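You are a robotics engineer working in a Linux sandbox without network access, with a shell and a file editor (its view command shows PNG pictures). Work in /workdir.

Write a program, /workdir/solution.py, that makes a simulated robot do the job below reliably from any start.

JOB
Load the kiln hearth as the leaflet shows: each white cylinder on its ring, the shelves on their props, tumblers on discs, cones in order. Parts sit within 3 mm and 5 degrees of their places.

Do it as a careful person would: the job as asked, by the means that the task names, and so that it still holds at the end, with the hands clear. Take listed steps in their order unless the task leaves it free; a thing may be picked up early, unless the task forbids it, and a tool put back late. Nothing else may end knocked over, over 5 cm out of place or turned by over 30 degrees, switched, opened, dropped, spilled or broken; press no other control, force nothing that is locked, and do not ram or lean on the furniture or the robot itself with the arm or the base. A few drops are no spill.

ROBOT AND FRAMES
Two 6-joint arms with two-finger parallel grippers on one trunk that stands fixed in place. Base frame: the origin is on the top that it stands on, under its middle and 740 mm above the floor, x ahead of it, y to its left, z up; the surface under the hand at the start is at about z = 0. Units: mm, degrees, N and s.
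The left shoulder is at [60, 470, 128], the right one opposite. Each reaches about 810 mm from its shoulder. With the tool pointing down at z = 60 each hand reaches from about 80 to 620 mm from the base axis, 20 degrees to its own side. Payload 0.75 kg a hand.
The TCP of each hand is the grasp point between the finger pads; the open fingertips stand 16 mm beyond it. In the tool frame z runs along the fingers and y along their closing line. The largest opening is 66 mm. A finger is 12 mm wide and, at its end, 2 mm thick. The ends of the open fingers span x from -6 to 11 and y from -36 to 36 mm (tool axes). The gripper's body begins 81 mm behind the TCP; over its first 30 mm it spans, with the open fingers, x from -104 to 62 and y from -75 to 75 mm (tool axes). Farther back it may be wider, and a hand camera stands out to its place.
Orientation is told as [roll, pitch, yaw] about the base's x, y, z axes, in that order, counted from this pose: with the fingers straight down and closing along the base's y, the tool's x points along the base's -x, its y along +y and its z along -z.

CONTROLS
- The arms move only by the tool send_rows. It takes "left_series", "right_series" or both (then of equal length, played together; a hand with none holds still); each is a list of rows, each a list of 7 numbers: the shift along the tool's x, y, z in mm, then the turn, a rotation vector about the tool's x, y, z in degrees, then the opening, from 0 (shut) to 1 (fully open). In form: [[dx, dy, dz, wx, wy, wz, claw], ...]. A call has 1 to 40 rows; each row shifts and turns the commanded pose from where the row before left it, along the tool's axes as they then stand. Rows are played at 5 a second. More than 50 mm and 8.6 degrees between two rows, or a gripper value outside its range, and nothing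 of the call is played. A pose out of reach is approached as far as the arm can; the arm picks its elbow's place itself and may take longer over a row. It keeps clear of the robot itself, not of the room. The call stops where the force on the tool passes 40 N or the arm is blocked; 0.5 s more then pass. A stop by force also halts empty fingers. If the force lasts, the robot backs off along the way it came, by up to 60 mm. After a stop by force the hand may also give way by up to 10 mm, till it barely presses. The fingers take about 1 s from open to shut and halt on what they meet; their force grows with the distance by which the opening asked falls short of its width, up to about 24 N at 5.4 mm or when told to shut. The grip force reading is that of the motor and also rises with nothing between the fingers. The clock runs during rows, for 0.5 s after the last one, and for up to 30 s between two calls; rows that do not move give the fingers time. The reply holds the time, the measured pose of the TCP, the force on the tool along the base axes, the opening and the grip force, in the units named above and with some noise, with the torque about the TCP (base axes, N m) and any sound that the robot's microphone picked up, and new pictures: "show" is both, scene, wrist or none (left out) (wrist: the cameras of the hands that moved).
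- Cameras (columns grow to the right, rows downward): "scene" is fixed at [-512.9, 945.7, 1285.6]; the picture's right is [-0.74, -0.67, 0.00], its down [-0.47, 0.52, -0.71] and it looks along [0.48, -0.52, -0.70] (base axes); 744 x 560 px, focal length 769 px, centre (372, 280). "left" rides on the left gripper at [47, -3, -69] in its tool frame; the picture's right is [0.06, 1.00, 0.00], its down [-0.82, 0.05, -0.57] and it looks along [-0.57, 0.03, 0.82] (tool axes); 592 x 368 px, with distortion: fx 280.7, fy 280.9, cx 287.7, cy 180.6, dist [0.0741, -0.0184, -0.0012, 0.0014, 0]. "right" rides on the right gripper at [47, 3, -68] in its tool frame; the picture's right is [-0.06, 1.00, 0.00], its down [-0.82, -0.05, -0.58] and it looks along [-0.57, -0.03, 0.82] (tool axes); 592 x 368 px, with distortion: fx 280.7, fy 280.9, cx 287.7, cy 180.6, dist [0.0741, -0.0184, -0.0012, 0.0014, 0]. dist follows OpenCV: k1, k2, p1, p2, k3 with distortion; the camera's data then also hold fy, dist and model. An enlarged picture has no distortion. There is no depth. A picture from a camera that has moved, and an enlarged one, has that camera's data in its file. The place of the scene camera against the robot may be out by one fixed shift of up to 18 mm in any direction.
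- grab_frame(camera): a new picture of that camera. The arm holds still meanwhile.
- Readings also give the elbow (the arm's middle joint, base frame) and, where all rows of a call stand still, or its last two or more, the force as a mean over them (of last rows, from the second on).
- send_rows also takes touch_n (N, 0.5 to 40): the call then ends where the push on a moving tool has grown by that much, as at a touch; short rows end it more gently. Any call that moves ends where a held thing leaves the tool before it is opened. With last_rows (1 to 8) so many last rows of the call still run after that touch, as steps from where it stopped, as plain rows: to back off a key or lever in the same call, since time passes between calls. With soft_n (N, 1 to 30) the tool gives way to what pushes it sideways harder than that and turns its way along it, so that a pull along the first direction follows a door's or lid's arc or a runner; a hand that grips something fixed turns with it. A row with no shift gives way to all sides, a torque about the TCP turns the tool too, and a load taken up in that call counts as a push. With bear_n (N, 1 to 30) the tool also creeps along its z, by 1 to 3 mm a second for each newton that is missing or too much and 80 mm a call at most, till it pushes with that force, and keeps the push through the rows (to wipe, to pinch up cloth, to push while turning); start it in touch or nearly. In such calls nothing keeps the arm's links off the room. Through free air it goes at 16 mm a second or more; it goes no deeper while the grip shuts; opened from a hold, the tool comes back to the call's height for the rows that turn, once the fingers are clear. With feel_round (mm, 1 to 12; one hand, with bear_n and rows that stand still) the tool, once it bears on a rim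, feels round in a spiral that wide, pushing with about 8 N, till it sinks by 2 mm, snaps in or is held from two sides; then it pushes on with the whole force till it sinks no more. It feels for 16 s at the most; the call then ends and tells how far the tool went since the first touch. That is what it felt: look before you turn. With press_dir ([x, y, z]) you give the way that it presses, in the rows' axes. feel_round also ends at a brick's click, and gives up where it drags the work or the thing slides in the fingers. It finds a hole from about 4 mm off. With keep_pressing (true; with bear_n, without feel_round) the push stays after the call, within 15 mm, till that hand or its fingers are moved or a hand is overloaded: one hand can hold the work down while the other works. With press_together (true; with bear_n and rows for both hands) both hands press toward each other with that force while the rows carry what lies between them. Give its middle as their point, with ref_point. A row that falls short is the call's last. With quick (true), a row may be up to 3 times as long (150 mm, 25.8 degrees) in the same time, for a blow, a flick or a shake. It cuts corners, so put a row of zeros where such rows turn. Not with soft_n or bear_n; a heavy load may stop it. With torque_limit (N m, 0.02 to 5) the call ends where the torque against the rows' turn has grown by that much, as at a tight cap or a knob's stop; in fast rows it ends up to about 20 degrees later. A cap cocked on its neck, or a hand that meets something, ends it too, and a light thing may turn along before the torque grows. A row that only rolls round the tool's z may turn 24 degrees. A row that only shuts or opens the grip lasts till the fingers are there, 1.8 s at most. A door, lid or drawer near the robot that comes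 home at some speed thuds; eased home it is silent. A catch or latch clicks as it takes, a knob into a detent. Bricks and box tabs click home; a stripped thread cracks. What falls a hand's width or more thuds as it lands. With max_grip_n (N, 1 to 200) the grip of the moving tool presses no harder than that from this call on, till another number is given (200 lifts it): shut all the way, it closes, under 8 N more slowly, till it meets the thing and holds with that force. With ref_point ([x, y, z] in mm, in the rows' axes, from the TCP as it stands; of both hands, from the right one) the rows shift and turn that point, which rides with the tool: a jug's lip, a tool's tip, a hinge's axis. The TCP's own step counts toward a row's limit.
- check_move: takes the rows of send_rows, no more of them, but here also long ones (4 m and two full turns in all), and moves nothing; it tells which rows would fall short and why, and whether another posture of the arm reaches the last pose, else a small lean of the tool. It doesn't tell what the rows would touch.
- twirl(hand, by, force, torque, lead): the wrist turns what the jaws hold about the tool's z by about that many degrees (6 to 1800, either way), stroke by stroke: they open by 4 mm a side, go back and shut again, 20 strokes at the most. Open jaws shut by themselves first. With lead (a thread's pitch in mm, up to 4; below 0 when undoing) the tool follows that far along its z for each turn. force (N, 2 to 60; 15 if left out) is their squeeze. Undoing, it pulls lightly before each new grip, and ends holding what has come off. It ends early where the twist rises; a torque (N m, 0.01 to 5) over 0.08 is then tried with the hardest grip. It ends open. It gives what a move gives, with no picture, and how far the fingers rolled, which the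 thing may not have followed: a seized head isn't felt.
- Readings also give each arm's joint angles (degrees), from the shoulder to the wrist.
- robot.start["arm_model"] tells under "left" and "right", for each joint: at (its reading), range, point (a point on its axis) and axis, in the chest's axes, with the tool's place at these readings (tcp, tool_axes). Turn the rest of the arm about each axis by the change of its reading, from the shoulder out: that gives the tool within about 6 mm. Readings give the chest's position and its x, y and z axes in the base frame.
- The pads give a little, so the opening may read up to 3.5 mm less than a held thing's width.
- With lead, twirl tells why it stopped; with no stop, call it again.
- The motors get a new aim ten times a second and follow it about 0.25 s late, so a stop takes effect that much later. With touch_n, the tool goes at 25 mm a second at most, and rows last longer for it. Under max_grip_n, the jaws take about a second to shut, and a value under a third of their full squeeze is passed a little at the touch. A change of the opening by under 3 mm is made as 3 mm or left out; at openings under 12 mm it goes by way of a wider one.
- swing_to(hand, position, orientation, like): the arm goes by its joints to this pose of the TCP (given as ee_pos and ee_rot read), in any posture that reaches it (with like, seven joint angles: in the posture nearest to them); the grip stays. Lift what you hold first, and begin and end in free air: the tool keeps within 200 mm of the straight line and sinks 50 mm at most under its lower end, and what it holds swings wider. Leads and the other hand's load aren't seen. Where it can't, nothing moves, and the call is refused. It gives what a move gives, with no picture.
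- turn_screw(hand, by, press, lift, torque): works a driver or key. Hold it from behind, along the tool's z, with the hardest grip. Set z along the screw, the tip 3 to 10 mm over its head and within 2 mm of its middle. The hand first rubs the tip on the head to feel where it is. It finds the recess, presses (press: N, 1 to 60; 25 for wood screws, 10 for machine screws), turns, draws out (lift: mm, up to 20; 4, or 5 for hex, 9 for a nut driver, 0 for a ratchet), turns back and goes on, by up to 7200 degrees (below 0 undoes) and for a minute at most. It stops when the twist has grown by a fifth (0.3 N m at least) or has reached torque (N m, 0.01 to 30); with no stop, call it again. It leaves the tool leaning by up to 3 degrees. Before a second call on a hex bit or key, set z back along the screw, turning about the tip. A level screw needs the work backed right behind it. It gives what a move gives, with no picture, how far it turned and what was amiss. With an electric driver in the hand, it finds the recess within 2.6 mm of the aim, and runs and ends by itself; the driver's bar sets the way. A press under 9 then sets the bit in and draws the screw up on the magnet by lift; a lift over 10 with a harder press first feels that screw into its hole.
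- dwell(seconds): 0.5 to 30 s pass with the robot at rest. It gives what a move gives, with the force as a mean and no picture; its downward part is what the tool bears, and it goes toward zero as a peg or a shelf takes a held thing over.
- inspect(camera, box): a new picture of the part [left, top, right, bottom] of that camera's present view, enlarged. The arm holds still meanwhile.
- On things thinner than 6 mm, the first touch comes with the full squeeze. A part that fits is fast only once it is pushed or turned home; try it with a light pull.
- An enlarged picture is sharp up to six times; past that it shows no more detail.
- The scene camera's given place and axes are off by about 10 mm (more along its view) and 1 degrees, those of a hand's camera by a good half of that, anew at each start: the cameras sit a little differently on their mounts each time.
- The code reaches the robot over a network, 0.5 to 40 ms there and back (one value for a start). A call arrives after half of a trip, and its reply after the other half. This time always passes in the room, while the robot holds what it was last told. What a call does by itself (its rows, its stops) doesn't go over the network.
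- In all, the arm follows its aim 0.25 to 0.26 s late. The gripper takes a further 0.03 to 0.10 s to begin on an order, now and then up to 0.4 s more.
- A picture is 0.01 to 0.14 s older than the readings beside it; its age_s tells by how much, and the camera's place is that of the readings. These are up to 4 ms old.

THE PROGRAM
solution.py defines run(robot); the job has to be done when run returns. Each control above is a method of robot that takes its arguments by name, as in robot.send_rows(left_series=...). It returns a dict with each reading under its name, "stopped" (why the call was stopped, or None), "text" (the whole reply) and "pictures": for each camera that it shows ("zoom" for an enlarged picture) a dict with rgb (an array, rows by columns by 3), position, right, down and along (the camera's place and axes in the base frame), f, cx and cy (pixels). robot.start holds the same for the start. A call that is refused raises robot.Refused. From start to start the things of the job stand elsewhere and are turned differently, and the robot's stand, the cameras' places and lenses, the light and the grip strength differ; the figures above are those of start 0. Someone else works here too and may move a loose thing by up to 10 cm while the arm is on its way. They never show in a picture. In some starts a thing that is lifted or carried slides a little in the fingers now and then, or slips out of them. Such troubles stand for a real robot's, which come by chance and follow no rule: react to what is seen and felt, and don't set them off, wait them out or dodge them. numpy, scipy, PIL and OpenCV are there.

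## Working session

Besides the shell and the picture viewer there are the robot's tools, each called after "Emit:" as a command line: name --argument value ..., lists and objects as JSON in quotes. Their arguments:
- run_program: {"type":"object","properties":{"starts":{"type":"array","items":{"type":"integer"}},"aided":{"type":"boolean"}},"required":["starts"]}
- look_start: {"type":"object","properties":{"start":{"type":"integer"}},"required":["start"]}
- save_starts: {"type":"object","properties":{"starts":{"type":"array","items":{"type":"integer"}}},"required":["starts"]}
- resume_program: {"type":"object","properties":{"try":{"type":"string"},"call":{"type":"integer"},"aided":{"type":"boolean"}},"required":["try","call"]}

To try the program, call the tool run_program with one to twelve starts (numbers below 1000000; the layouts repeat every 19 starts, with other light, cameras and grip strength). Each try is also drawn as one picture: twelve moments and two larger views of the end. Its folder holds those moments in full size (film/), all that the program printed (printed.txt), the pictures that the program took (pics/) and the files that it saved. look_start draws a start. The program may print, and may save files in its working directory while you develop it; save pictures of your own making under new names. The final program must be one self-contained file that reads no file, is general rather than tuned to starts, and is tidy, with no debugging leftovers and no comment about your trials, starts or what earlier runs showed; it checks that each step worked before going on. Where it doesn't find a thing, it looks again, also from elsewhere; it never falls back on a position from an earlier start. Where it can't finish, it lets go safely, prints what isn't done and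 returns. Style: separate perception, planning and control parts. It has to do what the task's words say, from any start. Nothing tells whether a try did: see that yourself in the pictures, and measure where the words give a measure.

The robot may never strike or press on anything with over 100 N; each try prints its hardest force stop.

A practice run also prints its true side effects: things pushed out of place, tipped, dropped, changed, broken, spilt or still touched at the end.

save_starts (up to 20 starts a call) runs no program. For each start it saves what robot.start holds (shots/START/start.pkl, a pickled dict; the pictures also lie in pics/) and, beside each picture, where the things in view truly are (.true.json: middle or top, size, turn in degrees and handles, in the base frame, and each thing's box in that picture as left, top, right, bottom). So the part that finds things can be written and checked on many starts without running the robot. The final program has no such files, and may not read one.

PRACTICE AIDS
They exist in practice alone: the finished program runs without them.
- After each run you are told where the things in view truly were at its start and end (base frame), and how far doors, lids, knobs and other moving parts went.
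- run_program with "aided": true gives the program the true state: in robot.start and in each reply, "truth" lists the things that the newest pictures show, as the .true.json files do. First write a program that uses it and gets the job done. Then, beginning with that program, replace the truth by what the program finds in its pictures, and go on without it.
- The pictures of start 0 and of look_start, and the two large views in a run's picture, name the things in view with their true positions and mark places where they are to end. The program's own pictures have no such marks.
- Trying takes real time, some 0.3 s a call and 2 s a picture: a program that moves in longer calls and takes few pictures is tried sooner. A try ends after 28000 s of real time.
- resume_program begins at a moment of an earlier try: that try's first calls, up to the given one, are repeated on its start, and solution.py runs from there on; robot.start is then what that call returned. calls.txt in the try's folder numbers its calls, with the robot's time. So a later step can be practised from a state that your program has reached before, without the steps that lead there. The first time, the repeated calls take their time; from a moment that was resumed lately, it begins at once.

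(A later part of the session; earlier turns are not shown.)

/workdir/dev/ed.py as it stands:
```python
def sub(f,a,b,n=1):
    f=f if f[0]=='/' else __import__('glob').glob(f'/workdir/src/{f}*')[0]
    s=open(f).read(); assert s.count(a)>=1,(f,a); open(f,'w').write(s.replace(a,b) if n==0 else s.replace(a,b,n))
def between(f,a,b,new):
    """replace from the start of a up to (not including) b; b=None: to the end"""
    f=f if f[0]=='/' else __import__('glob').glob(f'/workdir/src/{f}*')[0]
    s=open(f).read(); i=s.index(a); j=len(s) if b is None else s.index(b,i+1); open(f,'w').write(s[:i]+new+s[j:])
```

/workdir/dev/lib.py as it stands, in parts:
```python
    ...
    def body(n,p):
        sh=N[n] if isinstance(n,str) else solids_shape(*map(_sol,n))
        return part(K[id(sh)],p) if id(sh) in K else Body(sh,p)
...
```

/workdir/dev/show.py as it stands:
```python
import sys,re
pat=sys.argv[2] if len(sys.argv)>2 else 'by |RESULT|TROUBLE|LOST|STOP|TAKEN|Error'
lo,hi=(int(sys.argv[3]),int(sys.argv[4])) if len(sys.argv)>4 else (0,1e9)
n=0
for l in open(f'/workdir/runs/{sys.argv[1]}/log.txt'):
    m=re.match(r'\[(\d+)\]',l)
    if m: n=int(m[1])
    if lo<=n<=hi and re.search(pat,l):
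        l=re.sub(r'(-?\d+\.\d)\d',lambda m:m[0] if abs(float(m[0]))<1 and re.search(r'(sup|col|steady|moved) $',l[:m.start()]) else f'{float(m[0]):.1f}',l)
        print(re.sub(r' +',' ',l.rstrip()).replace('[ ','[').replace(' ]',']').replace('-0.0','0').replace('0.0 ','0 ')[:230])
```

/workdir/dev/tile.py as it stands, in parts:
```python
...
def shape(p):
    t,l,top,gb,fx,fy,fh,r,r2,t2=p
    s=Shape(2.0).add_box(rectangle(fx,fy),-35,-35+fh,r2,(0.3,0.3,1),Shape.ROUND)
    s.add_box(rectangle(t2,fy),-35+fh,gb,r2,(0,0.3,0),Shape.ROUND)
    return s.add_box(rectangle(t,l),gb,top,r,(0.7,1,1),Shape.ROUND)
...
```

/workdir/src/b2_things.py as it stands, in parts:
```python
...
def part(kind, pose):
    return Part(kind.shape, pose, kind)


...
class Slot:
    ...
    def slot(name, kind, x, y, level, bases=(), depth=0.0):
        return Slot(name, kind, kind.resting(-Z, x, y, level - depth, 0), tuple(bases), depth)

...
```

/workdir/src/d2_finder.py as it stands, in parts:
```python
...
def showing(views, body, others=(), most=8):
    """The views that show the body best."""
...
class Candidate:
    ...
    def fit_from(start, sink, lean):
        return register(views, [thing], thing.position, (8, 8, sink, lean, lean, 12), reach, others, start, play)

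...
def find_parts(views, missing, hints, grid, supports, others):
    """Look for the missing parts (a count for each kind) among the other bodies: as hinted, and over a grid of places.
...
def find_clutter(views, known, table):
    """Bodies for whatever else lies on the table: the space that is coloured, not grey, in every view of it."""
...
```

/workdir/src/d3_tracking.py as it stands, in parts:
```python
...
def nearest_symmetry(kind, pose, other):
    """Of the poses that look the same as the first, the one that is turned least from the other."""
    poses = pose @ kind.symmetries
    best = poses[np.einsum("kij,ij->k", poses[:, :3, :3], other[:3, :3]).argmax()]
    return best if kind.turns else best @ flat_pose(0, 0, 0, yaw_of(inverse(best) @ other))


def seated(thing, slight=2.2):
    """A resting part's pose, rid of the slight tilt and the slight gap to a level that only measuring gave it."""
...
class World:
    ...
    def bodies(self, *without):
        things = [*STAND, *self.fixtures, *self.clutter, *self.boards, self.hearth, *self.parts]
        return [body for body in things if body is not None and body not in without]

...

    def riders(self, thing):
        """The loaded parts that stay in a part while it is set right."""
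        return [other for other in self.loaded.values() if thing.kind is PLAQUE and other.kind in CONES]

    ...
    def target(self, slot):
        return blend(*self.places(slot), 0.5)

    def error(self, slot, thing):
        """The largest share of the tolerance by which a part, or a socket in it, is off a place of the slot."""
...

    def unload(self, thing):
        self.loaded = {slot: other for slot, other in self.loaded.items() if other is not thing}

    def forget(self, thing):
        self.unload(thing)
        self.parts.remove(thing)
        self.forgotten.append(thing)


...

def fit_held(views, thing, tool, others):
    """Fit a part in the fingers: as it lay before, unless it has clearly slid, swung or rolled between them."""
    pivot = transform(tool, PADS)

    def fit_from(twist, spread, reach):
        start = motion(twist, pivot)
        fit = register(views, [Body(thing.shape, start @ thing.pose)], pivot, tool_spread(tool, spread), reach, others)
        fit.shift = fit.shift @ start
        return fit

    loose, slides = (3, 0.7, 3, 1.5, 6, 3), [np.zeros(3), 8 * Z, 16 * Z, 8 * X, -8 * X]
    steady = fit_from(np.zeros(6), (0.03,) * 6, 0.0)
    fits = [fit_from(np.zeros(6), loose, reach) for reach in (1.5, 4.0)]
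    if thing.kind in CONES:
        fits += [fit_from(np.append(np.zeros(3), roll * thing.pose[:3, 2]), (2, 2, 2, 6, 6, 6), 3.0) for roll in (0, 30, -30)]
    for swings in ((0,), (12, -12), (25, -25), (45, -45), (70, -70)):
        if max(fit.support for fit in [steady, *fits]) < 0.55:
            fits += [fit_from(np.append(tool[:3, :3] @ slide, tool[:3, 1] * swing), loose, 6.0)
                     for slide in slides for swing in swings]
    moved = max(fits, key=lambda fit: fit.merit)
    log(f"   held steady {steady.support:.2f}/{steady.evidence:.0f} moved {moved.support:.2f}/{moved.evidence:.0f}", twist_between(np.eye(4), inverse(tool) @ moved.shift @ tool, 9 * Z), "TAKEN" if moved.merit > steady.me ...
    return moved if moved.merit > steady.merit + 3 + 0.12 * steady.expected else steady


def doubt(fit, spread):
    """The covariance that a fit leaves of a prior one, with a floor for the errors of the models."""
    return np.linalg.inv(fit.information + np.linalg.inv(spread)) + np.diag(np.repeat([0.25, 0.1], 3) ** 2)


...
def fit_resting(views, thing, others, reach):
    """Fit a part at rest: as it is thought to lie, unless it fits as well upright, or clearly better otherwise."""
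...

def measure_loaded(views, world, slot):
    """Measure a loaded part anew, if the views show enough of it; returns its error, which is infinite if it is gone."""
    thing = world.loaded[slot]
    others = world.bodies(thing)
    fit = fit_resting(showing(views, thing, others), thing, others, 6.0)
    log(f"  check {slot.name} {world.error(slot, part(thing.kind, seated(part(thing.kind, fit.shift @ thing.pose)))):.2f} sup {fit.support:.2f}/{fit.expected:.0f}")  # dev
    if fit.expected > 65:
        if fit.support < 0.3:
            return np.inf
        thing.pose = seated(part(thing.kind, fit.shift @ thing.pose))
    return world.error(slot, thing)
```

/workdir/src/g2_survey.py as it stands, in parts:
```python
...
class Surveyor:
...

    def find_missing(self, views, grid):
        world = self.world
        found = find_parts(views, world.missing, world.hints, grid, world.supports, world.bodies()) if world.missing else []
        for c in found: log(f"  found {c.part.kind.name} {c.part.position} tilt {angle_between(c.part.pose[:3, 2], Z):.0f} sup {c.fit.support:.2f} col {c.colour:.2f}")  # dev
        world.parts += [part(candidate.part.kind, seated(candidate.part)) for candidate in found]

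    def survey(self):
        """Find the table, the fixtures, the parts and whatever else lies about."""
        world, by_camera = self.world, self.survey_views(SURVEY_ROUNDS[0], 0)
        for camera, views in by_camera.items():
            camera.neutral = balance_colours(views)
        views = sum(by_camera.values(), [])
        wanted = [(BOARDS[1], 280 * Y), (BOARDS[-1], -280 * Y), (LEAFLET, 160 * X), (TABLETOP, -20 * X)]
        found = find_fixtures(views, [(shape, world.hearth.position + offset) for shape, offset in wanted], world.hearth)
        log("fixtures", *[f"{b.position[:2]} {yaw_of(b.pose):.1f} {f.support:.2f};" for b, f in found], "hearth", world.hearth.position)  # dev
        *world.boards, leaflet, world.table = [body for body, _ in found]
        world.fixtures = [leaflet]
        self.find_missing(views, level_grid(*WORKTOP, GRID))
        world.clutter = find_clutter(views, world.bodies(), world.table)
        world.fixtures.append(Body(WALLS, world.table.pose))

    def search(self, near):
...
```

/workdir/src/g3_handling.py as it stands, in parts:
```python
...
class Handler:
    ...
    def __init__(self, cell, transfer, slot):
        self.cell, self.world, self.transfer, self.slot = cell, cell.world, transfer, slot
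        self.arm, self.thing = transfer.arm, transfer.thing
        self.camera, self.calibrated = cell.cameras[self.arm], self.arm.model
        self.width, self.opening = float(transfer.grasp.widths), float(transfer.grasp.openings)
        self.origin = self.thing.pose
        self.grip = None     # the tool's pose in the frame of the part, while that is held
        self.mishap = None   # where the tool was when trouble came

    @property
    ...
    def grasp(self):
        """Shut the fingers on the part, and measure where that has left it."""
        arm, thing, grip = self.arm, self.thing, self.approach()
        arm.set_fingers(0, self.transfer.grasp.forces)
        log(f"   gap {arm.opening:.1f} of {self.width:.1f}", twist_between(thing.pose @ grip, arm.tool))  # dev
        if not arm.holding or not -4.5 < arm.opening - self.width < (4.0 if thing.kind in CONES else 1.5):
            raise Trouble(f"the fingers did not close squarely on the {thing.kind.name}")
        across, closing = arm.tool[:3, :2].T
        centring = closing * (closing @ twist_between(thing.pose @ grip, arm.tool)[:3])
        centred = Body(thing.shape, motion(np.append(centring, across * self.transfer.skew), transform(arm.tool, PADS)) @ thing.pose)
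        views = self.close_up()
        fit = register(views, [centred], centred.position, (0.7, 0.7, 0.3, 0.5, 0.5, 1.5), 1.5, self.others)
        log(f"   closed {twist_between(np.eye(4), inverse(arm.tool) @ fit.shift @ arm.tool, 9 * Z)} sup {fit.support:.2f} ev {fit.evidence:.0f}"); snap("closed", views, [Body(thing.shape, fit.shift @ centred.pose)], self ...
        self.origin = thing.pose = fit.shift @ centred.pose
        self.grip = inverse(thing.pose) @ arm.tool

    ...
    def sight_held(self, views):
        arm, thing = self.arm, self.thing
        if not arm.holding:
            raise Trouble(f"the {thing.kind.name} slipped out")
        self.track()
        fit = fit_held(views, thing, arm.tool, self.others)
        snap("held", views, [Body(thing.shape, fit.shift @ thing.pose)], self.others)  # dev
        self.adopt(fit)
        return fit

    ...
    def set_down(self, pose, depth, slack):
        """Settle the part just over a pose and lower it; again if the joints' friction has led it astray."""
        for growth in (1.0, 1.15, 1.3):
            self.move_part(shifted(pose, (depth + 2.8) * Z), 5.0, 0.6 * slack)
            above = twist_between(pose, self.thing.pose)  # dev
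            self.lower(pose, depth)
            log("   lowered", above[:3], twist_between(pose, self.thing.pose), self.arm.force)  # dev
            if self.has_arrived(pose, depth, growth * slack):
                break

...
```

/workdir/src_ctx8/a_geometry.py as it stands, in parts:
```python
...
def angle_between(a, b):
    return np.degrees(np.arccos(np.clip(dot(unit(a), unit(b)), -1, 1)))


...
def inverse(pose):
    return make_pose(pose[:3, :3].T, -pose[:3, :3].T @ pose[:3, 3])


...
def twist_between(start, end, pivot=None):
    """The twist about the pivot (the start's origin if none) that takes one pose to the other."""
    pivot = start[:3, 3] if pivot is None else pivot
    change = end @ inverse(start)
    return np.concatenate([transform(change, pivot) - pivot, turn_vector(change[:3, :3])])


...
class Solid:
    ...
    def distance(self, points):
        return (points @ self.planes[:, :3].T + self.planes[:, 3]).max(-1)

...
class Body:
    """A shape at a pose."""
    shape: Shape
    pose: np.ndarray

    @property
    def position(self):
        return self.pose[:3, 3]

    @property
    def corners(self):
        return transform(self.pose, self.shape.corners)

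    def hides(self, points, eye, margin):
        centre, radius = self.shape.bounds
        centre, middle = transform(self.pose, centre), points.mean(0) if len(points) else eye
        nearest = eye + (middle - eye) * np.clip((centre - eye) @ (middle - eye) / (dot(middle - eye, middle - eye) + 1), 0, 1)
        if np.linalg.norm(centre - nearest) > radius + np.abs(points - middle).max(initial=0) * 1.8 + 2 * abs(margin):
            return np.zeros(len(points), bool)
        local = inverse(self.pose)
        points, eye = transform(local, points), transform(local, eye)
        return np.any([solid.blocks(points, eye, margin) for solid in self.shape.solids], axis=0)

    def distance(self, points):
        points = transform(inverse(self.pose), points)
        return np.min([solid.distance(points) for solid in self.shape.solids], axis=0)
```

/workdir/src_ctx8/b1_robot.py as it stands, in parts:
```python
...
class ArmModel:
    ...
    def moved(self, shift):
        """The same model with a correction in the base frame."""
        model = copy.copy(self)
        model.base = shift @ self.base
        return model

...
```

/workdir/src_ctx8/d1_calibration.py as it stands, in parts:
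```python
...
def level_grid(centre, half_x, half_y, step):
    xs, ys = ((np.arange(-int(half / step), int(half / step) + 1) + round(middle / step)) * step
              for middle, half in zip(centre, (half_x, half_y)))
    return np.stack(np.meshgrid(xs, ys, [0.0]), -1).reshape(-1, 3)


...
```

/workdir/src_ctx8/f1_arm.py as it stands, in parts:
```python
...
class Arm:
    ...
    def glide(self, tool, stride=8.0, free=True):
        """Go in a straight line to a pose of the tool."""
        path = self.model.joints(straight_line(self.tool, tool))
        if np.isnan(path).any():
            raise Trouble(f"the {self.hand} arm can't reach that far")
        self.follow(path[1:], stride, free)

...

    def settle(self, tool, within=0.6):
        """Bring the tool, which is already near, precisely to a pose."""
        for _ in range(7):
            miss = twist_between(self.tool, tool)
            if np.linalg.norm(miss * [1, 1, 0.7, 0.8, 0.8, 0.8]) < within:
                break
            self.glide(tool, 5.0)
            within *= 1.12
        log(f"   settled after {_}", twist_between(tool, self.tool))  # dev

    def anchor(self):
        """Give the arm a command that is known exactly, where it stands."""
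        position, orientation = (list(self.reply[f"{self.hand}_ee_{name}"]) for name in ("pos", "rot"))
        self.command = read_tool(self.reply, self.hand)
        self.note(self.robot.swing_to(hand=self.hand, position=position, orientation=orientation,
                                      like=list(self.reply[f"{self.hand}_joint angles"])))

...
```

```bash
cd /workdir; cp -r src src_ctx9; cd dev; python - <<'EOF'
from ed import *
# A
sub('d3','''def fit_held(views, thing, tool, others):
    """Fit a part in the fingers: as it lay before, unless it has clearly slid, swung or rolled between them."""''','''def fit_held(views, thing, tool, first_grip, others):
    """Fit a part in the fingers: as it lay before, unless it has clearly slid, swung or rolled between them."""''')
sub('d3','''    fits = [fit_from(np.zeros(6), loose, reach) for reach in (1.5, 4.0)]
''','''    fits = [fit_from(np.zeros(6), loose, reach) for reach in (1.5, 4.0)]
    fits.append(fit_from(twist_between(np.eye(4), tool @ inverse(thing.pose @ first_grip), pivot), loose, 1.5))
''')
between('d3','    moved = max(fits, key=lambda fit: fit.merit)','\n\ndef doubt','''    moved = max(fits, key=lambda fit: fit.evidence * fit.support ** 2)
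    clearly = moved.merit > steady.merit + 3 + 0.12 * steady.expected and moved.support > steady.support + 0.08
    log(f"   held steady {steady.support:.2f}/{steady.evidence:.0f} moved {moved.support:.2f}/{moved.evidence:.0f}", twist_between(np.eye(4), inverse(tool) @ moved.shift @ tool, 9 * Z), "TAKEN" if clearly else "")  # dev
    return moved if clearly else steady
''')
sub('g3','''        self.grip = None     # the tool's pose in the frame of the part, while that is held
        self.mishap = None   # where the tool was when trouble came
''','''        self.grip = self.first_grip = None   # the tool's pose in the frame of the part, while that is held
        self.mishap = None                   # where the tool was when trouble came
''')
sub('g3','''        self.origin = thing.pose = fit.shift @ centred.pose
        self.grip = inverse''','''        self.origin = thing.pose = fit.shift @ centred.pose
        self.grip = self.first_grip = inverse''')
sub('g3','fit_held(views, thing, arm.tool, self.others)','fit_held(views, thing, arm.tool, self.first_grip, self.others)')
# B
between('f1','    def settle','    def anchor','''    def settle(self, tool, within=0.6):
        """Bring the tool, which is already near, precisely to a pose; give up rather than push ever harder."""
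        made_up = 0.0
        for _ in range(7):
            miss = np.linalg.norm(twist_between(self.tool, tool) * [1, 1, 0.7, 0.8, 0.8, 0.8])
            if miss < within or made_up > 9:
                break
            self.glide(tool, 5.0)
            within, made_up = 1.12 * within, made_up + miss
        log(f"   settled after {_}", twist_between(tool, self.tool))  # dev

''')
# C
sub('g3','''            above = twist_between(pose, self.thing.pose)  # dev
''','''            above = twist_between(pose, self.thing.pose)  # dev
            if self.thing.position[2] - pose[2, 3] > depth + 5.3:   # something is in the way
                log("   in the way", above)  # dev
                break
''')
# D
between('d3','def measure_loaded',None,'''def measure_loaded(views, world, slot):
    """Measure a loaded part anew, if the views show enough of it; returns its error, which is infinite if it is gone."""
    thing = world.loaded[slot]
    others = world.bodies(thing)
    views, pose = showing(views, thing, others), thing.pose
    fit = fit_resting(views, thing, others, 6.0)
    if fit.support < 0.7:
        placed = part(thing.kind, nearest_symmetry(thing.kind, world.target(slot), pose))
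        second = fit_resting(views, placed, others, 6.0)
        if second.merit > fit.merit + 0.03 * fit.expected:
            fit, pose = second, placed.pose
    log(f"  check {slot.name} {world.error(slot, part(thing.kind, seated(part(thing.kind, fit.shift @ pose)))):.2f} sup {fit.support:.2f}/{fit.expected:.0f}")  # dev
    if fit.expected > 65:
        if fit.support < 0.43:
            return np.inf
        thing.pose = seated(part(thing.kind, fit.shift @ pose))
    return world.error(slot, thing)
''')
# E
between('d3','''    @property
    def hints''','    def riders','''    @property
    def hints(self):
        """The missing parts, as they were last seen."""
        return [thing for thing in self.forgotten[-8:] if thing.kind in self.missing]

''')
between('g2','    def find_missing','    def survey(','''    def find_missing(self, views, grid):
        """Add the missing parts that the views show to the world; returns those that are not plainly seen."""
        world = self.world
        known = world.bodies(*world.clutter)
        found = find_parts(views, world.missing, world.hints, grid, world.supports, known) if world.missing else []
        for c in found: log(f"  found {c.part.kind.name} {c.part.position} tilt {angle_between(c.part.pose[:3, 2], Z):.0f} sup {c.fit.support:.2f} col {c.colour:.2f}")  # dev
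        for candidate in found:
            candidate.part.pose = seated(candidate.part)
            world.add(candidate.part)
        return [candidate.part for candidate in found if not candidate.plain]

''')
sub('g2','''        self.find_missing(views, level_grid(*WORKTOP, GRID))
        world.clutter = find_clutter(views, world.bodies(), world.table)
        world.fixtures.append(Body(WALLS, world.table.pose))
''','''        doubtful = self.find_missing(views, level_grid(*WORKTOP, GRID))
        world.clutter = find_clutter(views, world.bodies(), world.table)
        world.fixtures.append(Body(WALLS, world.table.pose))
        for thing in doubtful:
            world.forget(thing)
''')
sub('d3','''    def unload(self, thing):''','''    def add(self, thing):
        """Note a part, which may have been taken for clutter so far."""
        self.parts.append(thing)
        self.clutter = [body for body in self.clutter if thing.distance(body.shape.solids[0].centre[None])[0] > 10]

    def unload(self, thing):''')
EOF
cd ..; grep -h "found" runs/029*/log.txt | awk '{ if ($(NF-2)<0.67) print }'; grep -n "def twist_between" -A8 src/a_geometry.py; grep -h "settled after" runs/029*/log.txt | awk '{print $4}' | sort | uniq -c
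```

```text
[121]   found wide cylinder [ 310.46 -102.24   72.03] tilt 177 sup 0.46 col 0.46
92:def twist_between(start, end, pivot=None):
93-    """The twist about the pivot (the start's origin if none) that takes one pose to the other."""
94-    pivot = start[:3, 3] if pivot is None else pivot
95-    change = end @ inverse(start)
96-    return np.concatenate([transform(change, pivot) - pivot, turn_vector(change[:3, :3])])
97-
98-
99-def blend(start, end, share):
100-    return motion(twist_between(start, end) * share, start[:3, 3]) @ start
     48 0
     93 1
    113 2
     48 3
     29 4
     17 5
     29 6
```

Emit:
run_program --starts '[65,66,68,70,71]'

```text
start 65: the program ran to its end; ended at 1485 s after 1336 calls; force stops 0; side effects: none; picture: runs/030_start65/film.png
truly, at the start (base frame, mm): kiln hearth middle [340.0, 35.0, 23.0], turned -83.0 degrees; shelf prop middle [241.0, 437.0, 47.0], turned -30.0 degrees; shelf prop middle [174.0, 188.0, 38.0], turned -178.0 degrees; shelf prop middle [646.0, 315.0, 38.0], turned -113.0 degrees; shelf prop middle [265.0, 302.0, 47.0], turned 127.0 degrees; narrow porcelain cylinder middle [350.0, -451.0, 30.0], turned -74.0 degrees; medium porcelain cylinder middle [574.0, -344.0, 27.0], turned 8.0 degrees; wide porcelain cylinder middle [450.0, -230.0, 33.0], turned 83.0 degrees; kiln shelf middle [462.0, 325.0, 22.0], turned -90.0 degrees; firing disc middle [600.0, -263.0, 4.0], turned 39.0 degrees; dipped tumbler middle [413.0, -152.0, 35.0], turned 58.0 degrees; kiln shelf middle [372.0, 325.0, 22.0], turned -90.0 degrees; firing disc middle [287.0, -343.0, 13.0], turned -56.0 degrees; dipped tumbler middle [382.0, -262.0, 35.0], turned -90.0 degrees; cone plaque middle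 [227.0, -508.0, 7.0], turned -95.0 degrees; witness cone middle [227.0, -207.0, 39.0], turned 91.0 degrees
truly, at the end (base frame, mm): kiln hearth middle [340.0, 35.0, 23.0], turned -83.0 degrees; shelf prop middle [409.0, -51.0, 79.0], turned 97.0 degrees; shelf prop middle [387.0, 136.0, 79.0], turned 97.0 degrees; shelf prop middle [300.0, 124.0, 79.0], turned 97.0 degrees; shelf prop middle [324.0, -62.0, 79.0], turned -83.0 degrees; narrow porcelain cylinder middle [307.0, 70.0, 76.0], turned -80.0 degrees; medium porcelain cylinder middle [316.0, -3.0, 73.0], turned 56.0 degrees; wide porcelain cylinder middle [397.0, 42.0, 70.0], turned 26.0 degrees; kiln shelf middle [313.0, 30.0, 121.0], turned 97.0 degrees; firing disc middle [404.0, -13.0, 130.0], turned 61.0 degrees; dipped tumbler middle [391.0, 97.0, 160.0], turned 1.0 degrees; kiln shelf middle [398.0, 41.0, 121.0], turned -83.0 degrees; firing disc middle [391.0, 96.0, 130.0], turned -140.0 degrees; dipped tumbler middle [405.0, -14.0, 160.0], turned -144.0 degrees; cone plaque middle [307.0, 71.0, 133.0], turned -83.0 degrees; witness cone middle [301.0, 107.0, 161.0], turned 36.0 degrees
loaded 18

start 66: the program ran to its end; ended at 1464 s after 1368 calls; force stops 0; side effects: none; picture: runs/030_start66/film.png
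truly, at the start (base frame, mm): kiln hearth middle [338.0, -56.0, 23.0], turned -93.0 degrees; shelf prop middle [169.0, 61.0, 38.0], turned -34.0 degrees; shelf prop middle [157.0, 323.0, 38.0], turned 31.0 degrees; shelf prop middle [272.0, 137.0, 47.0], turned -69.0 degrees; shelf prop middle [296.0, 266.0, 47.0], turned -155.0 degrees; narrow porcelain cylinder middle [447.0, -311.0, 39.0], turned -59.0 degrees; medium porcelain cylinder middle [301.0, -288.0, 36.0], turned 24.0 degrees; wide porcelain cylinder middle [370.0, -521.0, 29.0], turned 91.0 degrees; kiln shelf middle [462.0, 225.0, 22.0], turned -90.0 degrees; firing disc middle [113.0, -300.0, 4.0], turned -39.0 degrees; dipped tumbler middle [563.0, -334.0, 26.0], turned -41.0 degrees; kiln shelf middle [372.0, 225.0, 22.0], turned -90.0 degrees; firing disc middle [305.0, -362.0, 13.0], turned -90.0 degrees; dipped tumbler middle [382.0, -362.0, 35.0], turned -90.0 degrees; cone plaque middle [250.0, -579.0, 7.0], turned 156.0 degrees; witness cone middle [459.0, -461.0, 39.0], turned 24.0 degrees
truly, at the end (base frame, mm): kiln hearth middle [338.0, -56.0, 23.0], turned -93.0 degrees; shelf prop middle [390.0, -153.0, 79.0], turned -93.0 degrees; shelf prop middle [314.0, 40.0, 79.0], turned 87.0 degrees; shelf prop middle [401.0, 36.0, 79.0], turned 87.0 degrees; shelf prop middle [305.0, -148.0, 79.0], turned -93.0 degrees; narrow porcelain cylinder middle [312.0, -15.0, 76.0], turned -47.0 degrees; medium porcelain cylinder middle [308.0, -88.0, 73.0], turned 1.0 degrees; wide porcelain cylinder middle [396.0, -58.0, 70.0], turned -162.0 degrees; kiln shelf middle [396.0, -59.0, 121.0], turned -93.0 degrees; firing disc middle [392.0, -114.0, 130.0], turned -164.0 degrees; dipped tumbler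 middle [399.0, -3.0, 160.0], turned -1.0 degrees; kiln shelf middle [311.0, -52.0, 121.0], turned -93.0 degrees; firing disc middle [399.0, -4.0, 130.0], turned 14.0 degrees; dipped tumbler middle [392.0, -113.0, 160.0], turned -115.0 degrees; cone plaque middle [313.0, -13.0, 133.0], turned -93.0 degrees; witness cone middle [318.0, 21.0, 161.0], turned -93.0 degrees
loaded 18

start 68: the program ran to its end; ended at 1067 s after 945 calls; force stops 0; side effects: none; picture: runs/030_start68/film.png
truly, at the start (base frame, mm): kiln hearth middle [345.0, -85.0, 23.0], turned -92.0 degrees; shelf prop middle [249.0, 106.0, 47.0], turned -128.0 degrees; shelf prop middle [291.0, 279.0, 47.0], turned -81.0 degrees; shelf prop middle [165.0, 296.0, 38.0], turned -163.0 degrees; shelf prop middle [241.0, 189.0, 47.0], turned 28.0 degrees; narrow porcelain cylinder middle [201.0, -290.0, 39.0], turned -112.0 degrees; medium porcelain cylinder middle [500.0, -426.0, 32.0], turned -171.0 degrees; wide porcelain cylinder middle [443.0, -282.0, 33.0], turned -91.0 degrees; kiln shelf middle [462.0, 225.0, 22.0], turned -90.0 degrees; firing disc middle [283.0, -276.0, 13.0], turned -91.0 degrees; dipped tumbler middle [360.0, -278.0, 35.0], turned -91.0 degrees; kiln shelf middle [372.0, 225.0, 22.0], turned -90.0 degrees; firing disc middle [389.0, -495.0, 13.0], turned -174.0 degrees; dipped tumbler middle [358.0, -363.0, 35.0], turned -91.0 degrees; cone plaque middle [319.0, -451.0, 16.0], turned 106.0 degrees; witness cone middle [128.0, -313.0, 30.0], turned 21.0 degrees
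truly, at the end (base frame, mm): kiln hearth middle [345.0, -85.0, 23.0], turned -92.0 degrees; shelf prop middle [399.0, -180.0, 79.0], turned 88.0 degrees; shelf prop middle [406.0, 7.0, 79.0], turned 88.0 degrees; shelf prop middle [320.0, 10.0, 79.0], turned -92.0 degrees; shelf prop middle [314.0, -178.0, 79.0], turned -92.0 degrees; narrow porcelain cylinder middle [319.0, -43.0, 76.0], turned 164.0 degrees; medium porcelain cylinder middle [317.0, -118.0, 73.0], turned -130.0 degrees; wide porcelain cylinder middle [403.0, -86.0, 70.0], turned -87.0 degrees; kiln shelf middle [404.0, -86.0, 121.0], turned -92.0 degrees; firing disc middle [402.0, -142.0, 130.0], turned -176.0 degrees; dipped tumbler middle [406.0, -31.0, 160.0], turned 129.0 degrees; kiln shelf middle [317.0, -83.0, 121.0], turned 88.0 degrees; firing disc middle [405.0, -32.0, 130.0], turned 162.0 degrees; dipped tumbler middle [402.0, -141.0, 160.0], turned -6.0 degrees; cone plaque middle [318.0, -44.0, 133.0], turned -92.0 degrees; witness cone middle [318.0, -11.0, 161.0], turned 149.0 degrees
loaded 18

start 70: the program ran to its end; ended at 1188 s after 1060 calls; force stops 0; side effects: none; picture: runs/030_start70/film.png
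truly, at the start (base frame, mm): kiln hearth middle [357.0, -67.0, 23.0], turned -84.0 degrees; shelf prop middle [309.0, 335.0, 47.0], turned -15.0 degrees; shelf prop middle [163.0, 355.0, 38.0], turned 111.0 degrees; shelf prop middle [178.0, 176.0, 38.0], turned -135.0 degrees; shelf prop middle [300.0, 207.0, 47.0], turned -30.0 degrees; narrow porcelain cylinder middle [298.0, -469.0, 39.0], turned 37.0 degrees; medium porcelain cylinder middle [283.0, -568.0, 27.0], turned -97.0 degrees; wide porcelain cylinder middle [601.0, -494.0, 24.0], turned -56.0 degrees; kiln shelf middle [462.0, 225.0, 22.0], turned -90.0 degrees; firing disc middle [315.0, -338.0, 13.0], turned 81.0 degrees; dipped tumbler middle [625.0, -351.0, 26.0], turned -3.0 degrees; kiln shelf middle [372.0, 225.0, 22.0], turned -90.0 degrees; firing disc middle [501.0, -583.0, 4.0], turned -155.0 degrees; dipped tumbler middle [382.0, -362.0, 35.0], turned -90.0 degrees; cone plaque middle [200.0, -306.0, 13.0], turned -65.0 degrees; witness cone middle [84.0, -278.0, 30.0], turned -49.0 degrees
truly, at the end (base frame, mm): kiln hearth middle [357.0, -67.0, 23.0], turned -84.0 degrees; shelf prop middle [405.0, 33.0, 79.0], turned 96.0 degrees; shelf prop middle [319.0, 24.0, 79.0], turned -84.0 degrees; shelf prop middle [340.0, -164.0, 79.0], turned -84.0 degrees; shelf prop middle [426.0, -154.0, 79.0], turned -84.0 degrees; narrow porcelain cylinder middle [325.0, -30.0, 76.0], turned 74.0 degrees; medium porcelain cylinder middle [333.0, -104.0, 73.0], turned 167.0 degrees; wide porcelain cylinder middle [415.0, -60.0, 70.0], turned 7.0 degrees; kiln shelf middle [415.0, -60.0, 121.0], turned -84.0 degrees; firing disc middle [409.0, -5.0, 130.0], turned -110.0 degrees; dipped tumbler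 middle [409.0, -5.0, 160.0], turned 38.0 degrees; kiln shelf middle [331.0, -70.0, 121.0], turned -84.0 degrees; firing disc middle [421.0, -115.0, 130.0], turned -90.0 degrees; dipped tumbler middle [422.0, -114.0, 160.0], turned -93.0 degrees; cone plaque middle [325.0, -30.0, 133.0], turned -83.0 degrees; witness cone middle [321.0, 2.0, 161.0], turned 157.0 degrees
loaded 18

start 71: the program ran to its end; ended at 1051 s after 938 calls; force stops 0; side effects: none; picture: runs/030_start71/film.png
truly, at the start (base frame, mm): kiln hearth middle [354.0, 37.0, 23.0], turned -90.0 degrees; shelf prop middle [200.0, 269.0, 44.0], turned 116.0 degrees; shelf prop middle [183.0, 375.0, 38.0], turned -77.0 degrees; shelf prop middle [159.0, 196.0, 38.0], turned 100.0 degrees; shelf prop middle [290.0, 351.0, 47.0], turned 174.0 degrees; medium porcelain cylinder middle [465.0, -350.0, 36.0], turned -90.0 degrees; wide porcelain cylinder middle [314.0, -266.0, 33.0], turned -77.0 degrees; kiln shelf middle [462.0, 325.0, 22.0], turned -90.0 degrees; firing disc middle [463.0, -274.0, 13.0], turned 86.0 degrees; dipped tumbler middle [382.0, -177.0, 35.0], turned -90.0 degrees; kiln shelf middle [372.0, 325.0, 22.0], turned -90.0 degrees; firing disc middle [369.0, -421.0, 4.0], turned 74.0 degrees; dipped tumbler middle [382.0, -262.0, 35.0], turned -90.0 degrees; cone plaque middle [185.0, -328.0, 12.0], turned 114.0 degrees; witness cone middle [88.0, -187.0, 30.0], turned 152.0 degrees; witness cone middle [410.0, -329.0, 39.0], turned 115.0 degrees
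truly, at the end (base frame, mm): kiln hearth middle [354.0, 37.0, 23.0], turned -90.0 degrees; shelf prop middle [326.0, 131.0, 79.0], turned 90.0 degrees; shelf prop middle [326.0, -58.0, 79.0], turned 90.0 degrees; shelf prop middle [412.0, 131.0, 79.0], turned -90.0 degrees; shelf prop middle [411.0, -57.0, 79.0], turned -90.0 degrees; narrow porcelain cylinder middle [326.0, 77.0, 76.0], turned -23.0 degrees; medium porcelain cylinder middle [325.0, 2.0, 73.0], turned -99.0 degrees; wide porcelain cylinder middle [412.0, 37.0, 70.0], turned 176.0 degrees; kiln shelf middle [326.0, 36.0, 121.0], turned -90.0 degrees; firing disc middle [411.0, -18.0, 130.0], turned 41.0 degrees; dipped tumbler middle [411.0, 91.0, 160.0], turned 180.0 degrees; kiln shelf middle [412.0, 36.0, 121.0], turned -90.0 degrees; firing disc middle [411.0, 91.0, 130.0], turned 42.0 degrees; dipped tumbler middle [412.0, -18.0, 160.0], turned -154.0 degrees; cone plaque middle [327.0, 76.0, 133.0], turned -90.0 degrees; witness cone middle [325.0, 113.0, 161.0], turned 30.0 degrees
loaded 18
```

```bash
cd /workdir; N=2200 python dev/sum.py 030
```

```text
030_start65 |133 ncyli R20=0.8/0.0 |170 wcyli R30=0.5/0.0 |211 mcyli R10=0.7/0.0 |249 rrprop L30=0.8/0.0 |288 frprop L20=0.5/0.1 |325 rlprop L10=0.6/0.1 |366 flprop L30=0.5/0.4 |417 rshel L10=0.4/0.1 |462 fshel L0=1.4/0.3 |497 ldisc R40=0.9/0.0 |545 rdisc R20=0.4/0.0 |592 gtumb R50=0.8/0.0 |631 btumb R30=0.6/0.0 |672 plaq R7s7 c18 relay . |702 plaq R30=1.7/0.3 |746 tile R10=2.6/0.9 |790 tile R10=2.5/1.0 |830 tile R10=2.6/0.8 |860 tile R10=2.9/0.6 |895 tile R10=2.7/1.0 |927 ycone R40=1.4/1.4 |972 pcone R30=1.6/0.6 |1018 pcone R20 .=1.2/0.8 <1117 FAULT plaque 1.59> |1117 plaq L0 =2.7/0.1 |1151 plaq L0 =2.6/0.1 |1178 plaq L0 =2.6/0.1 <1225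 FAULT plaque 1.03> |1225 plaq L0 =1.0/0.1 <1289 FAULT tile 1.17> |1289 tile R10=1.1/0.3 <1336 END 18 t=1485 cpu=145 mem=418> 

030_start66 |214 ncyli R10=0.4/0.0 |257 wcyli R1=0.8/0.0 |295 mcyli R0 <301 medium cylinder is not where it should be> |317 mcyli R20 .=0.4/0.0 |379 rrprop R20=1.0/0.1 |416 frprop L40=0.2/0.3 |456 rlprop L10=0.8/0.1 |497 flprop L0=0.9/0.1 |547 rshel L31=0.4/0.2 |587 fshel L20 <599 left arm stopped: held thing left tool> |621 fshel L20=0.9/0.1 |658 ldisc R20=0.9/0.0 |697 rdisc R10=0.3/0.0 |736 gtumb R30=0.6/0.0 |776 btumb R10=1.1/0.0 |815 plaq R10=2.2/0.1 |854 plaq R10=1.7/0.1 |890 tile R0=0.9/0.3 |944 ycone R20=0.6/0.1 |986 pcone R6 . . . . . <1178 pink cone does not go into its place> . <1222 FAULT plaque 2.09> |1222 plaq R10 =2.0/0.0 |1247 pcone R21 <1249 pink cone is not where it should be> |1265 pcone R20=0.6/0.0 |1317 pcone R10=0.3/0.5 <1368 END 18 t=1464 cpu=216 mem=525> 

030_start68 |124 ncyli R10=0.9/0.0 |161 wcyli R10=0.7/0.0 |199 mcyli R15=0.6/0.0 |236 rrprop R50=0.6/0.1 |279 frprop L10 relay . |306 frprop R30=0.2/0.0 |347 rlprop L20=0.2/0.0 |386 flprop L10=0.3/0.0 |434 rshel L40=0.9/0.3 |478 fshel L30=1.0/0.0 |512 ldisc R20=0.9/0.0 |553 rdisc R10 <563 disc is not where it should be> |597 rdisc R10=1.3/0.0 |637 gtumb R20=0.4/0.0 |676 btumb R10=1.0/0.0 |718 plaq R10=1.7/0.1 |756 tile R0=0.9/0.0 |800 ycone R20=1.4/0.8 |843 pcone R10=0.6/0.5 |890 pcone R10=0.6/0.1 <945 END 18 t=1067 cpu=109 mem=443> 

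030_start70 |214 ncyli R10 <220 narrow cylinder is not where it should be> |236 ncyli R10=0.3/0.0 |276 wcyli R10=0.1/0.0 |315 mcyli R10=0.5/0.0 |356 rrprop L10 relay . |384 rrprop R30=0.7/0.5 |428 frprop L10 relay . |457 frprop R30=0.9/0.3 |501 rlprop L20=0.4/0.1 |546 flprop L10=0.8/0.1 |594 rshel L40=0.3/0.6 |637 fshel L30=0.9/0.0 |669 ldisc R20=0.5/0.0 |719 rdisc R10=1.2/0.0 |762 gtumb R30=0.6/0.0 |797 btumb R10=1.1/0.0 |837 plaq R9=1.0/0.0 |876 tile R10=0.9/0.2 |911 ycone R20=1.2/0.6 |957 pcone R10=0.5/0.1 |1002 pcone R10=1.1/0.2 <1060 END 18 t=1188 cpu=119 mem=478> 

030_start71 |117 ncyli R20=0.3/0.0 |156 wcyli R20=0.5/0.0 |191 mcyli R10=1.1/0.0 |231 rrprop L30=0.7/0.0 |274 frprop L20=0.9/0.3 |321 rlprop L10=0.6/0.3 |361 flprop L9=0.4/0.0 |412 rshel L20=0.7/0.3 |451 fshel L10=0.6/0.2 |486 ldisc R40=0.9/0.0 |528 rdisc R20=1.1/0.0 |567 gtumb R40=1.0/0.0 |605 btumb R20=1.8/0.0 |639 plaq R23 c14 relay . |669 plaq R30=1.7/0.0 |708 tile R10=2.1/0.0 |746 tile R10=1.4/0.1 |783 ycone R40=0.9/1.5 |823 pcone R30 .=1.2/0.9 |886 pcone R30=0.8/0.2 <938 END 18 t=1051 cpu=117 mem=435> 
```

View /workdir/runs/030_start65/film.png

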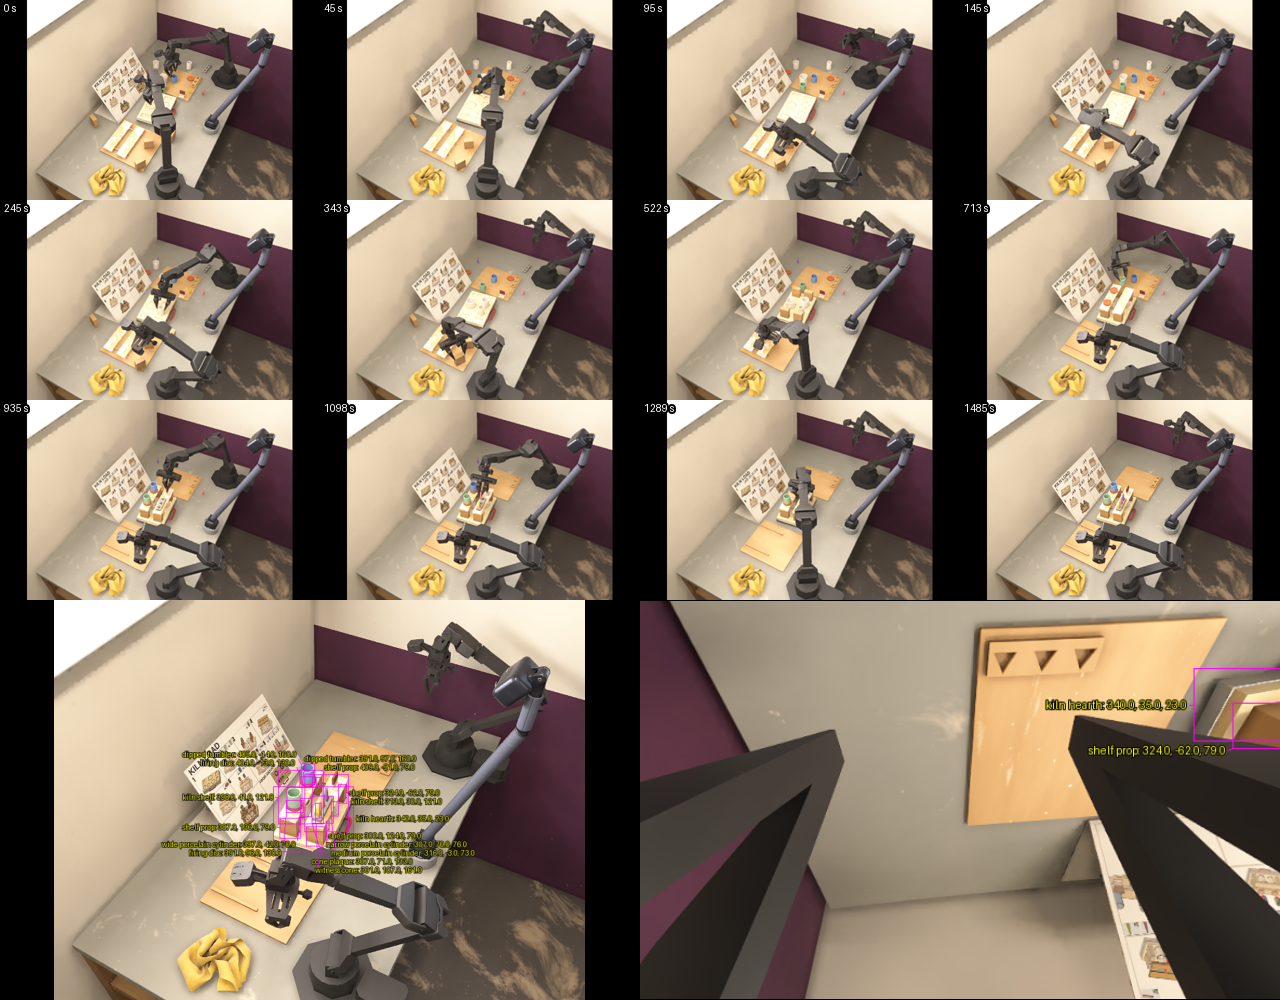

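```bash
cd /workdir; python dev/show.py 030_start65 '.' 746 830 | cut -c1-220; python dev/show.py 030_start65 'tile' 1000 1400 | cut -c1-200
```

```text
[746] drift [0.5 -0.3 0.8 -0.1 0.5 0] sup 0.65 ev 348 scene [-0.2 0.2 0.3] 0.7/691
[746] sight [0.9 -0.5 -0.2 0 0.1 -0.3] sup 0.62 ev 305
[746] RESULT plaque 1.7 mm 0.3 deg
[746] CHECKPOINT t=854 cpu=92 mem=418
[746] tile: tile at [266.2 -155.1 44.] by right tilt 10 skew 0 cost 1.9 final True to [322.3 -32.9 161.]
[749] sight [2.7 -0.7 1.7 0 -0.1 0.9] sup 0.82 ev 104
[751] near yellow cone 0.0/0 [0. 0. 0.] 0.8/75 [1.0 -1.1 0.3]
[751] near pink cone 0.0/0 [-0. -0. 0.] 0.8/112 [0.1 -0.2 0.1]
[753] sight [-0.1 0.5 0.9 0.1 -0.1 0.1] sup 0.86 ev 116
[755] settled after 2 [-0.8 0.8 0. -0.2 0 0.1]
[757] sight [0.3 -0.5 0 0.1 -0.1 -0.1] sup 0.88 ev 104
[759] settled after 2 [1.0 0.4 0 0.1 -0.1 0]
[760] at grasp [0.7 0.8 -0.3 -0.1 0.2 0]
[761] gap 6.5 of 7.0 [1.2 1.2 -0.4 0.1 0.1 0.0]
[762] closed [0.1 -0.3 -0.1 0 0.3 -0.1] sup 0.81 ev 55
[764] held steady 0.81/57 moved 0.85/58 [0 -0.2 -0.1 0.1 0.2 0.7]
[767] held steady 0.75/52 moved 0.75/52 [0.1 0 -0.1 0 0 0]
[770] drift [-0.1 -0.6 3. 0.1 0. -0.1] sup 0.71 ev 40 scene [-0.1 0 0.5] 0.6/413
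[770] held steady 0.72/50 moved 0.74/51 [0 0.1 -0.1 0. 0.1 0]
[770] afar [0.4 -1.4 1.5 0.1 0 0.4] 0.7/64
[774] drift [0 0.3 -1.1 -0.1 0 0.1] sup 0.69 ev 24 scene [-0.1 0. 0.2] 0.6/581
[774] held steady 0.38/26 moved 0.76/53 [1.2 -0.3 1.7 -0.1 -0.1 0.3] TAKEN
[774] afar [0.6 -0.9 1.2 0 0.1 0.3] 0.7/64
[781] settled after 6 [-0. -0.3 -0.4 -0.1 -0.1 0.1]
[782] lowered [0. -0.3 2.4] [-0.3 0.3 1.9 0.1 0.1 0.1] [-1.2 -0.7 -1.8]
[785] drift [0 0.1 -0.1 0 0 0.0] sup 0.73 ev 20 scene [-0.1 0 0.2] 0.6/590
[785] held steady 0.28/20 moved 0.73/51 [0.7 -0.4 1.4 -0.1 -0.1 0.2] TAKEN
[785] afar [0.5 -0.9 1.1 0 0.1 0.2] 0.7/61
[785] at goal [-0.1 0 1.8 0 0.1 0.1]
[790] drift [0.1 -0.6 -0.6 -0.8 -0.2 0.7] sup 0.58 ev 140 scene [-0.1 0 0.2] 0.6/600
[790] sight [-0.7 1.8 2.9 -0.1 0 -0.9] sup 0.65 ev 174
[790] RESULT tile 2.6 mm 0.9 deg
[790] CHECKPOINT t=909 cpu=95 mem=418
[790] tile: tile at [321.6 -31.1 161.] by right tilt 10 skew 0 cost 1.6 final True to [322.3 -32.9 161.]
[792] sight [0.5 -1.3 0.8 0.1 -0.2 0.7] sup 0.82 ev 116
[794] sight [-0.3 0.4 1.1 0.1 -0.1 -0.1] sup 0.86 ev 112
[797] settled after 3 [-0.6 -1.2 -1.0 -0.4 0.2 0.2]
[799] sight [0 0 0.5 0 -0.1 -0.1] sup 0.83 ev 96
[803] settled after 4 [-1.0 0 0.1 -0.2 0 0.1]
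[804] at grasp [0.4 0.7 2.2 0.2 -0.2 0.0]
[805] gap 6.5 of 7.0 [0.8 1.2 1.8 0.4 -0.3 0]
[806] closed [0.1 0.1 -0.1 -0. 0.2 -0.3] sup 0.78 ev 55
[808] held steady 0.76/54 moved 0.77/54 [0.1 0 -0.2 -0.1 0.2 0.1]
[811] drift [-1.2 0.2 1.8 0.2 0 0.1] sup 0.56 ev 33 scene [-0.2 0.1 0.5] 0.6/403
[811] held steady 0.74/52 moved 0.73/52 [0 0 0 0 0.2 0.0]
[811] afar [-0.6 -1.4 0 0.3 -0.2 0] 0.7/68
[815] drift [1.1 -0.5 -0.1 -0.2 0 -0.2] sup 0.72 ev 21 scene [-0.1 0 0.2] 0.6/549
[815] held steady 0.21/17 moved 0.76/53 [1.3 0.7 0.1 0.1 -0.1 -0.1] TAKEN
[815] afar [0.4 -1.0 0.8 0.1 0.1 -0.1] 0.7/68
[821] settled after 5 [0.3 0.7 0.5 0 -0.1 -0.1]
[822] lowered [0.4 0.7 3.3] [0.2 -0.2 1.6 0.3 -0. -0.2] [5.3 8.4 4.4]
[825] drift [-0.1 -0.1 0.1 0 0. 0.0] sup 0.74 ev 22 scene [-0.1 0 0.2] 0.6/590
[825] held steady 0.37/25 moved 0.77/54 [0.9 -0.3 1.0 -0.1 -0.2 -0.1] TAKEN
[825] afar [0.3 -0.9 1.0 0 0 0.2] 0.7/61
[825] at goal [-0.2 -0.1 1.8 -0.1 -0.1 0]
[830] drift [-0.1 -0.7 -0.7 -0.7 -0.2 0.5] sup 0.52 ev 135 scene [-0.1 0 0.2] 0.6/598
[830] sight [-0.6 1.7 2.5 0 0 -0.9] sup 0.62 ev 167
[830] RESULT tile 2.5 mm 1.0 deg
[830] CHECKPOINT t=946 cpu=97 mem=418
[830] tile: tile at [321.7 -31.1 161.] by right tilt 10 skew 0 cost 1.6 final True to [322.3 -32.9 161.]
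[1105] check tile 0.5 sup 0.67/245
[1213] check tile 0.9 sup 0.64/232
[1277] check tile 1.0 sup 0.66/248
[1289] check tile 1.2 sup 0.64/175
[1289] FAULT tile 1.2
[1289] tile: tile at [322.2 -31.0 161.] by right tilt 10 skew 0 cost 2.0 final True to [322.2 -34.0 161.]
[1323] RESULT tile 1.1 mm 0.3 deg
[1336] check tile 0.5 sup 0.64/243
```

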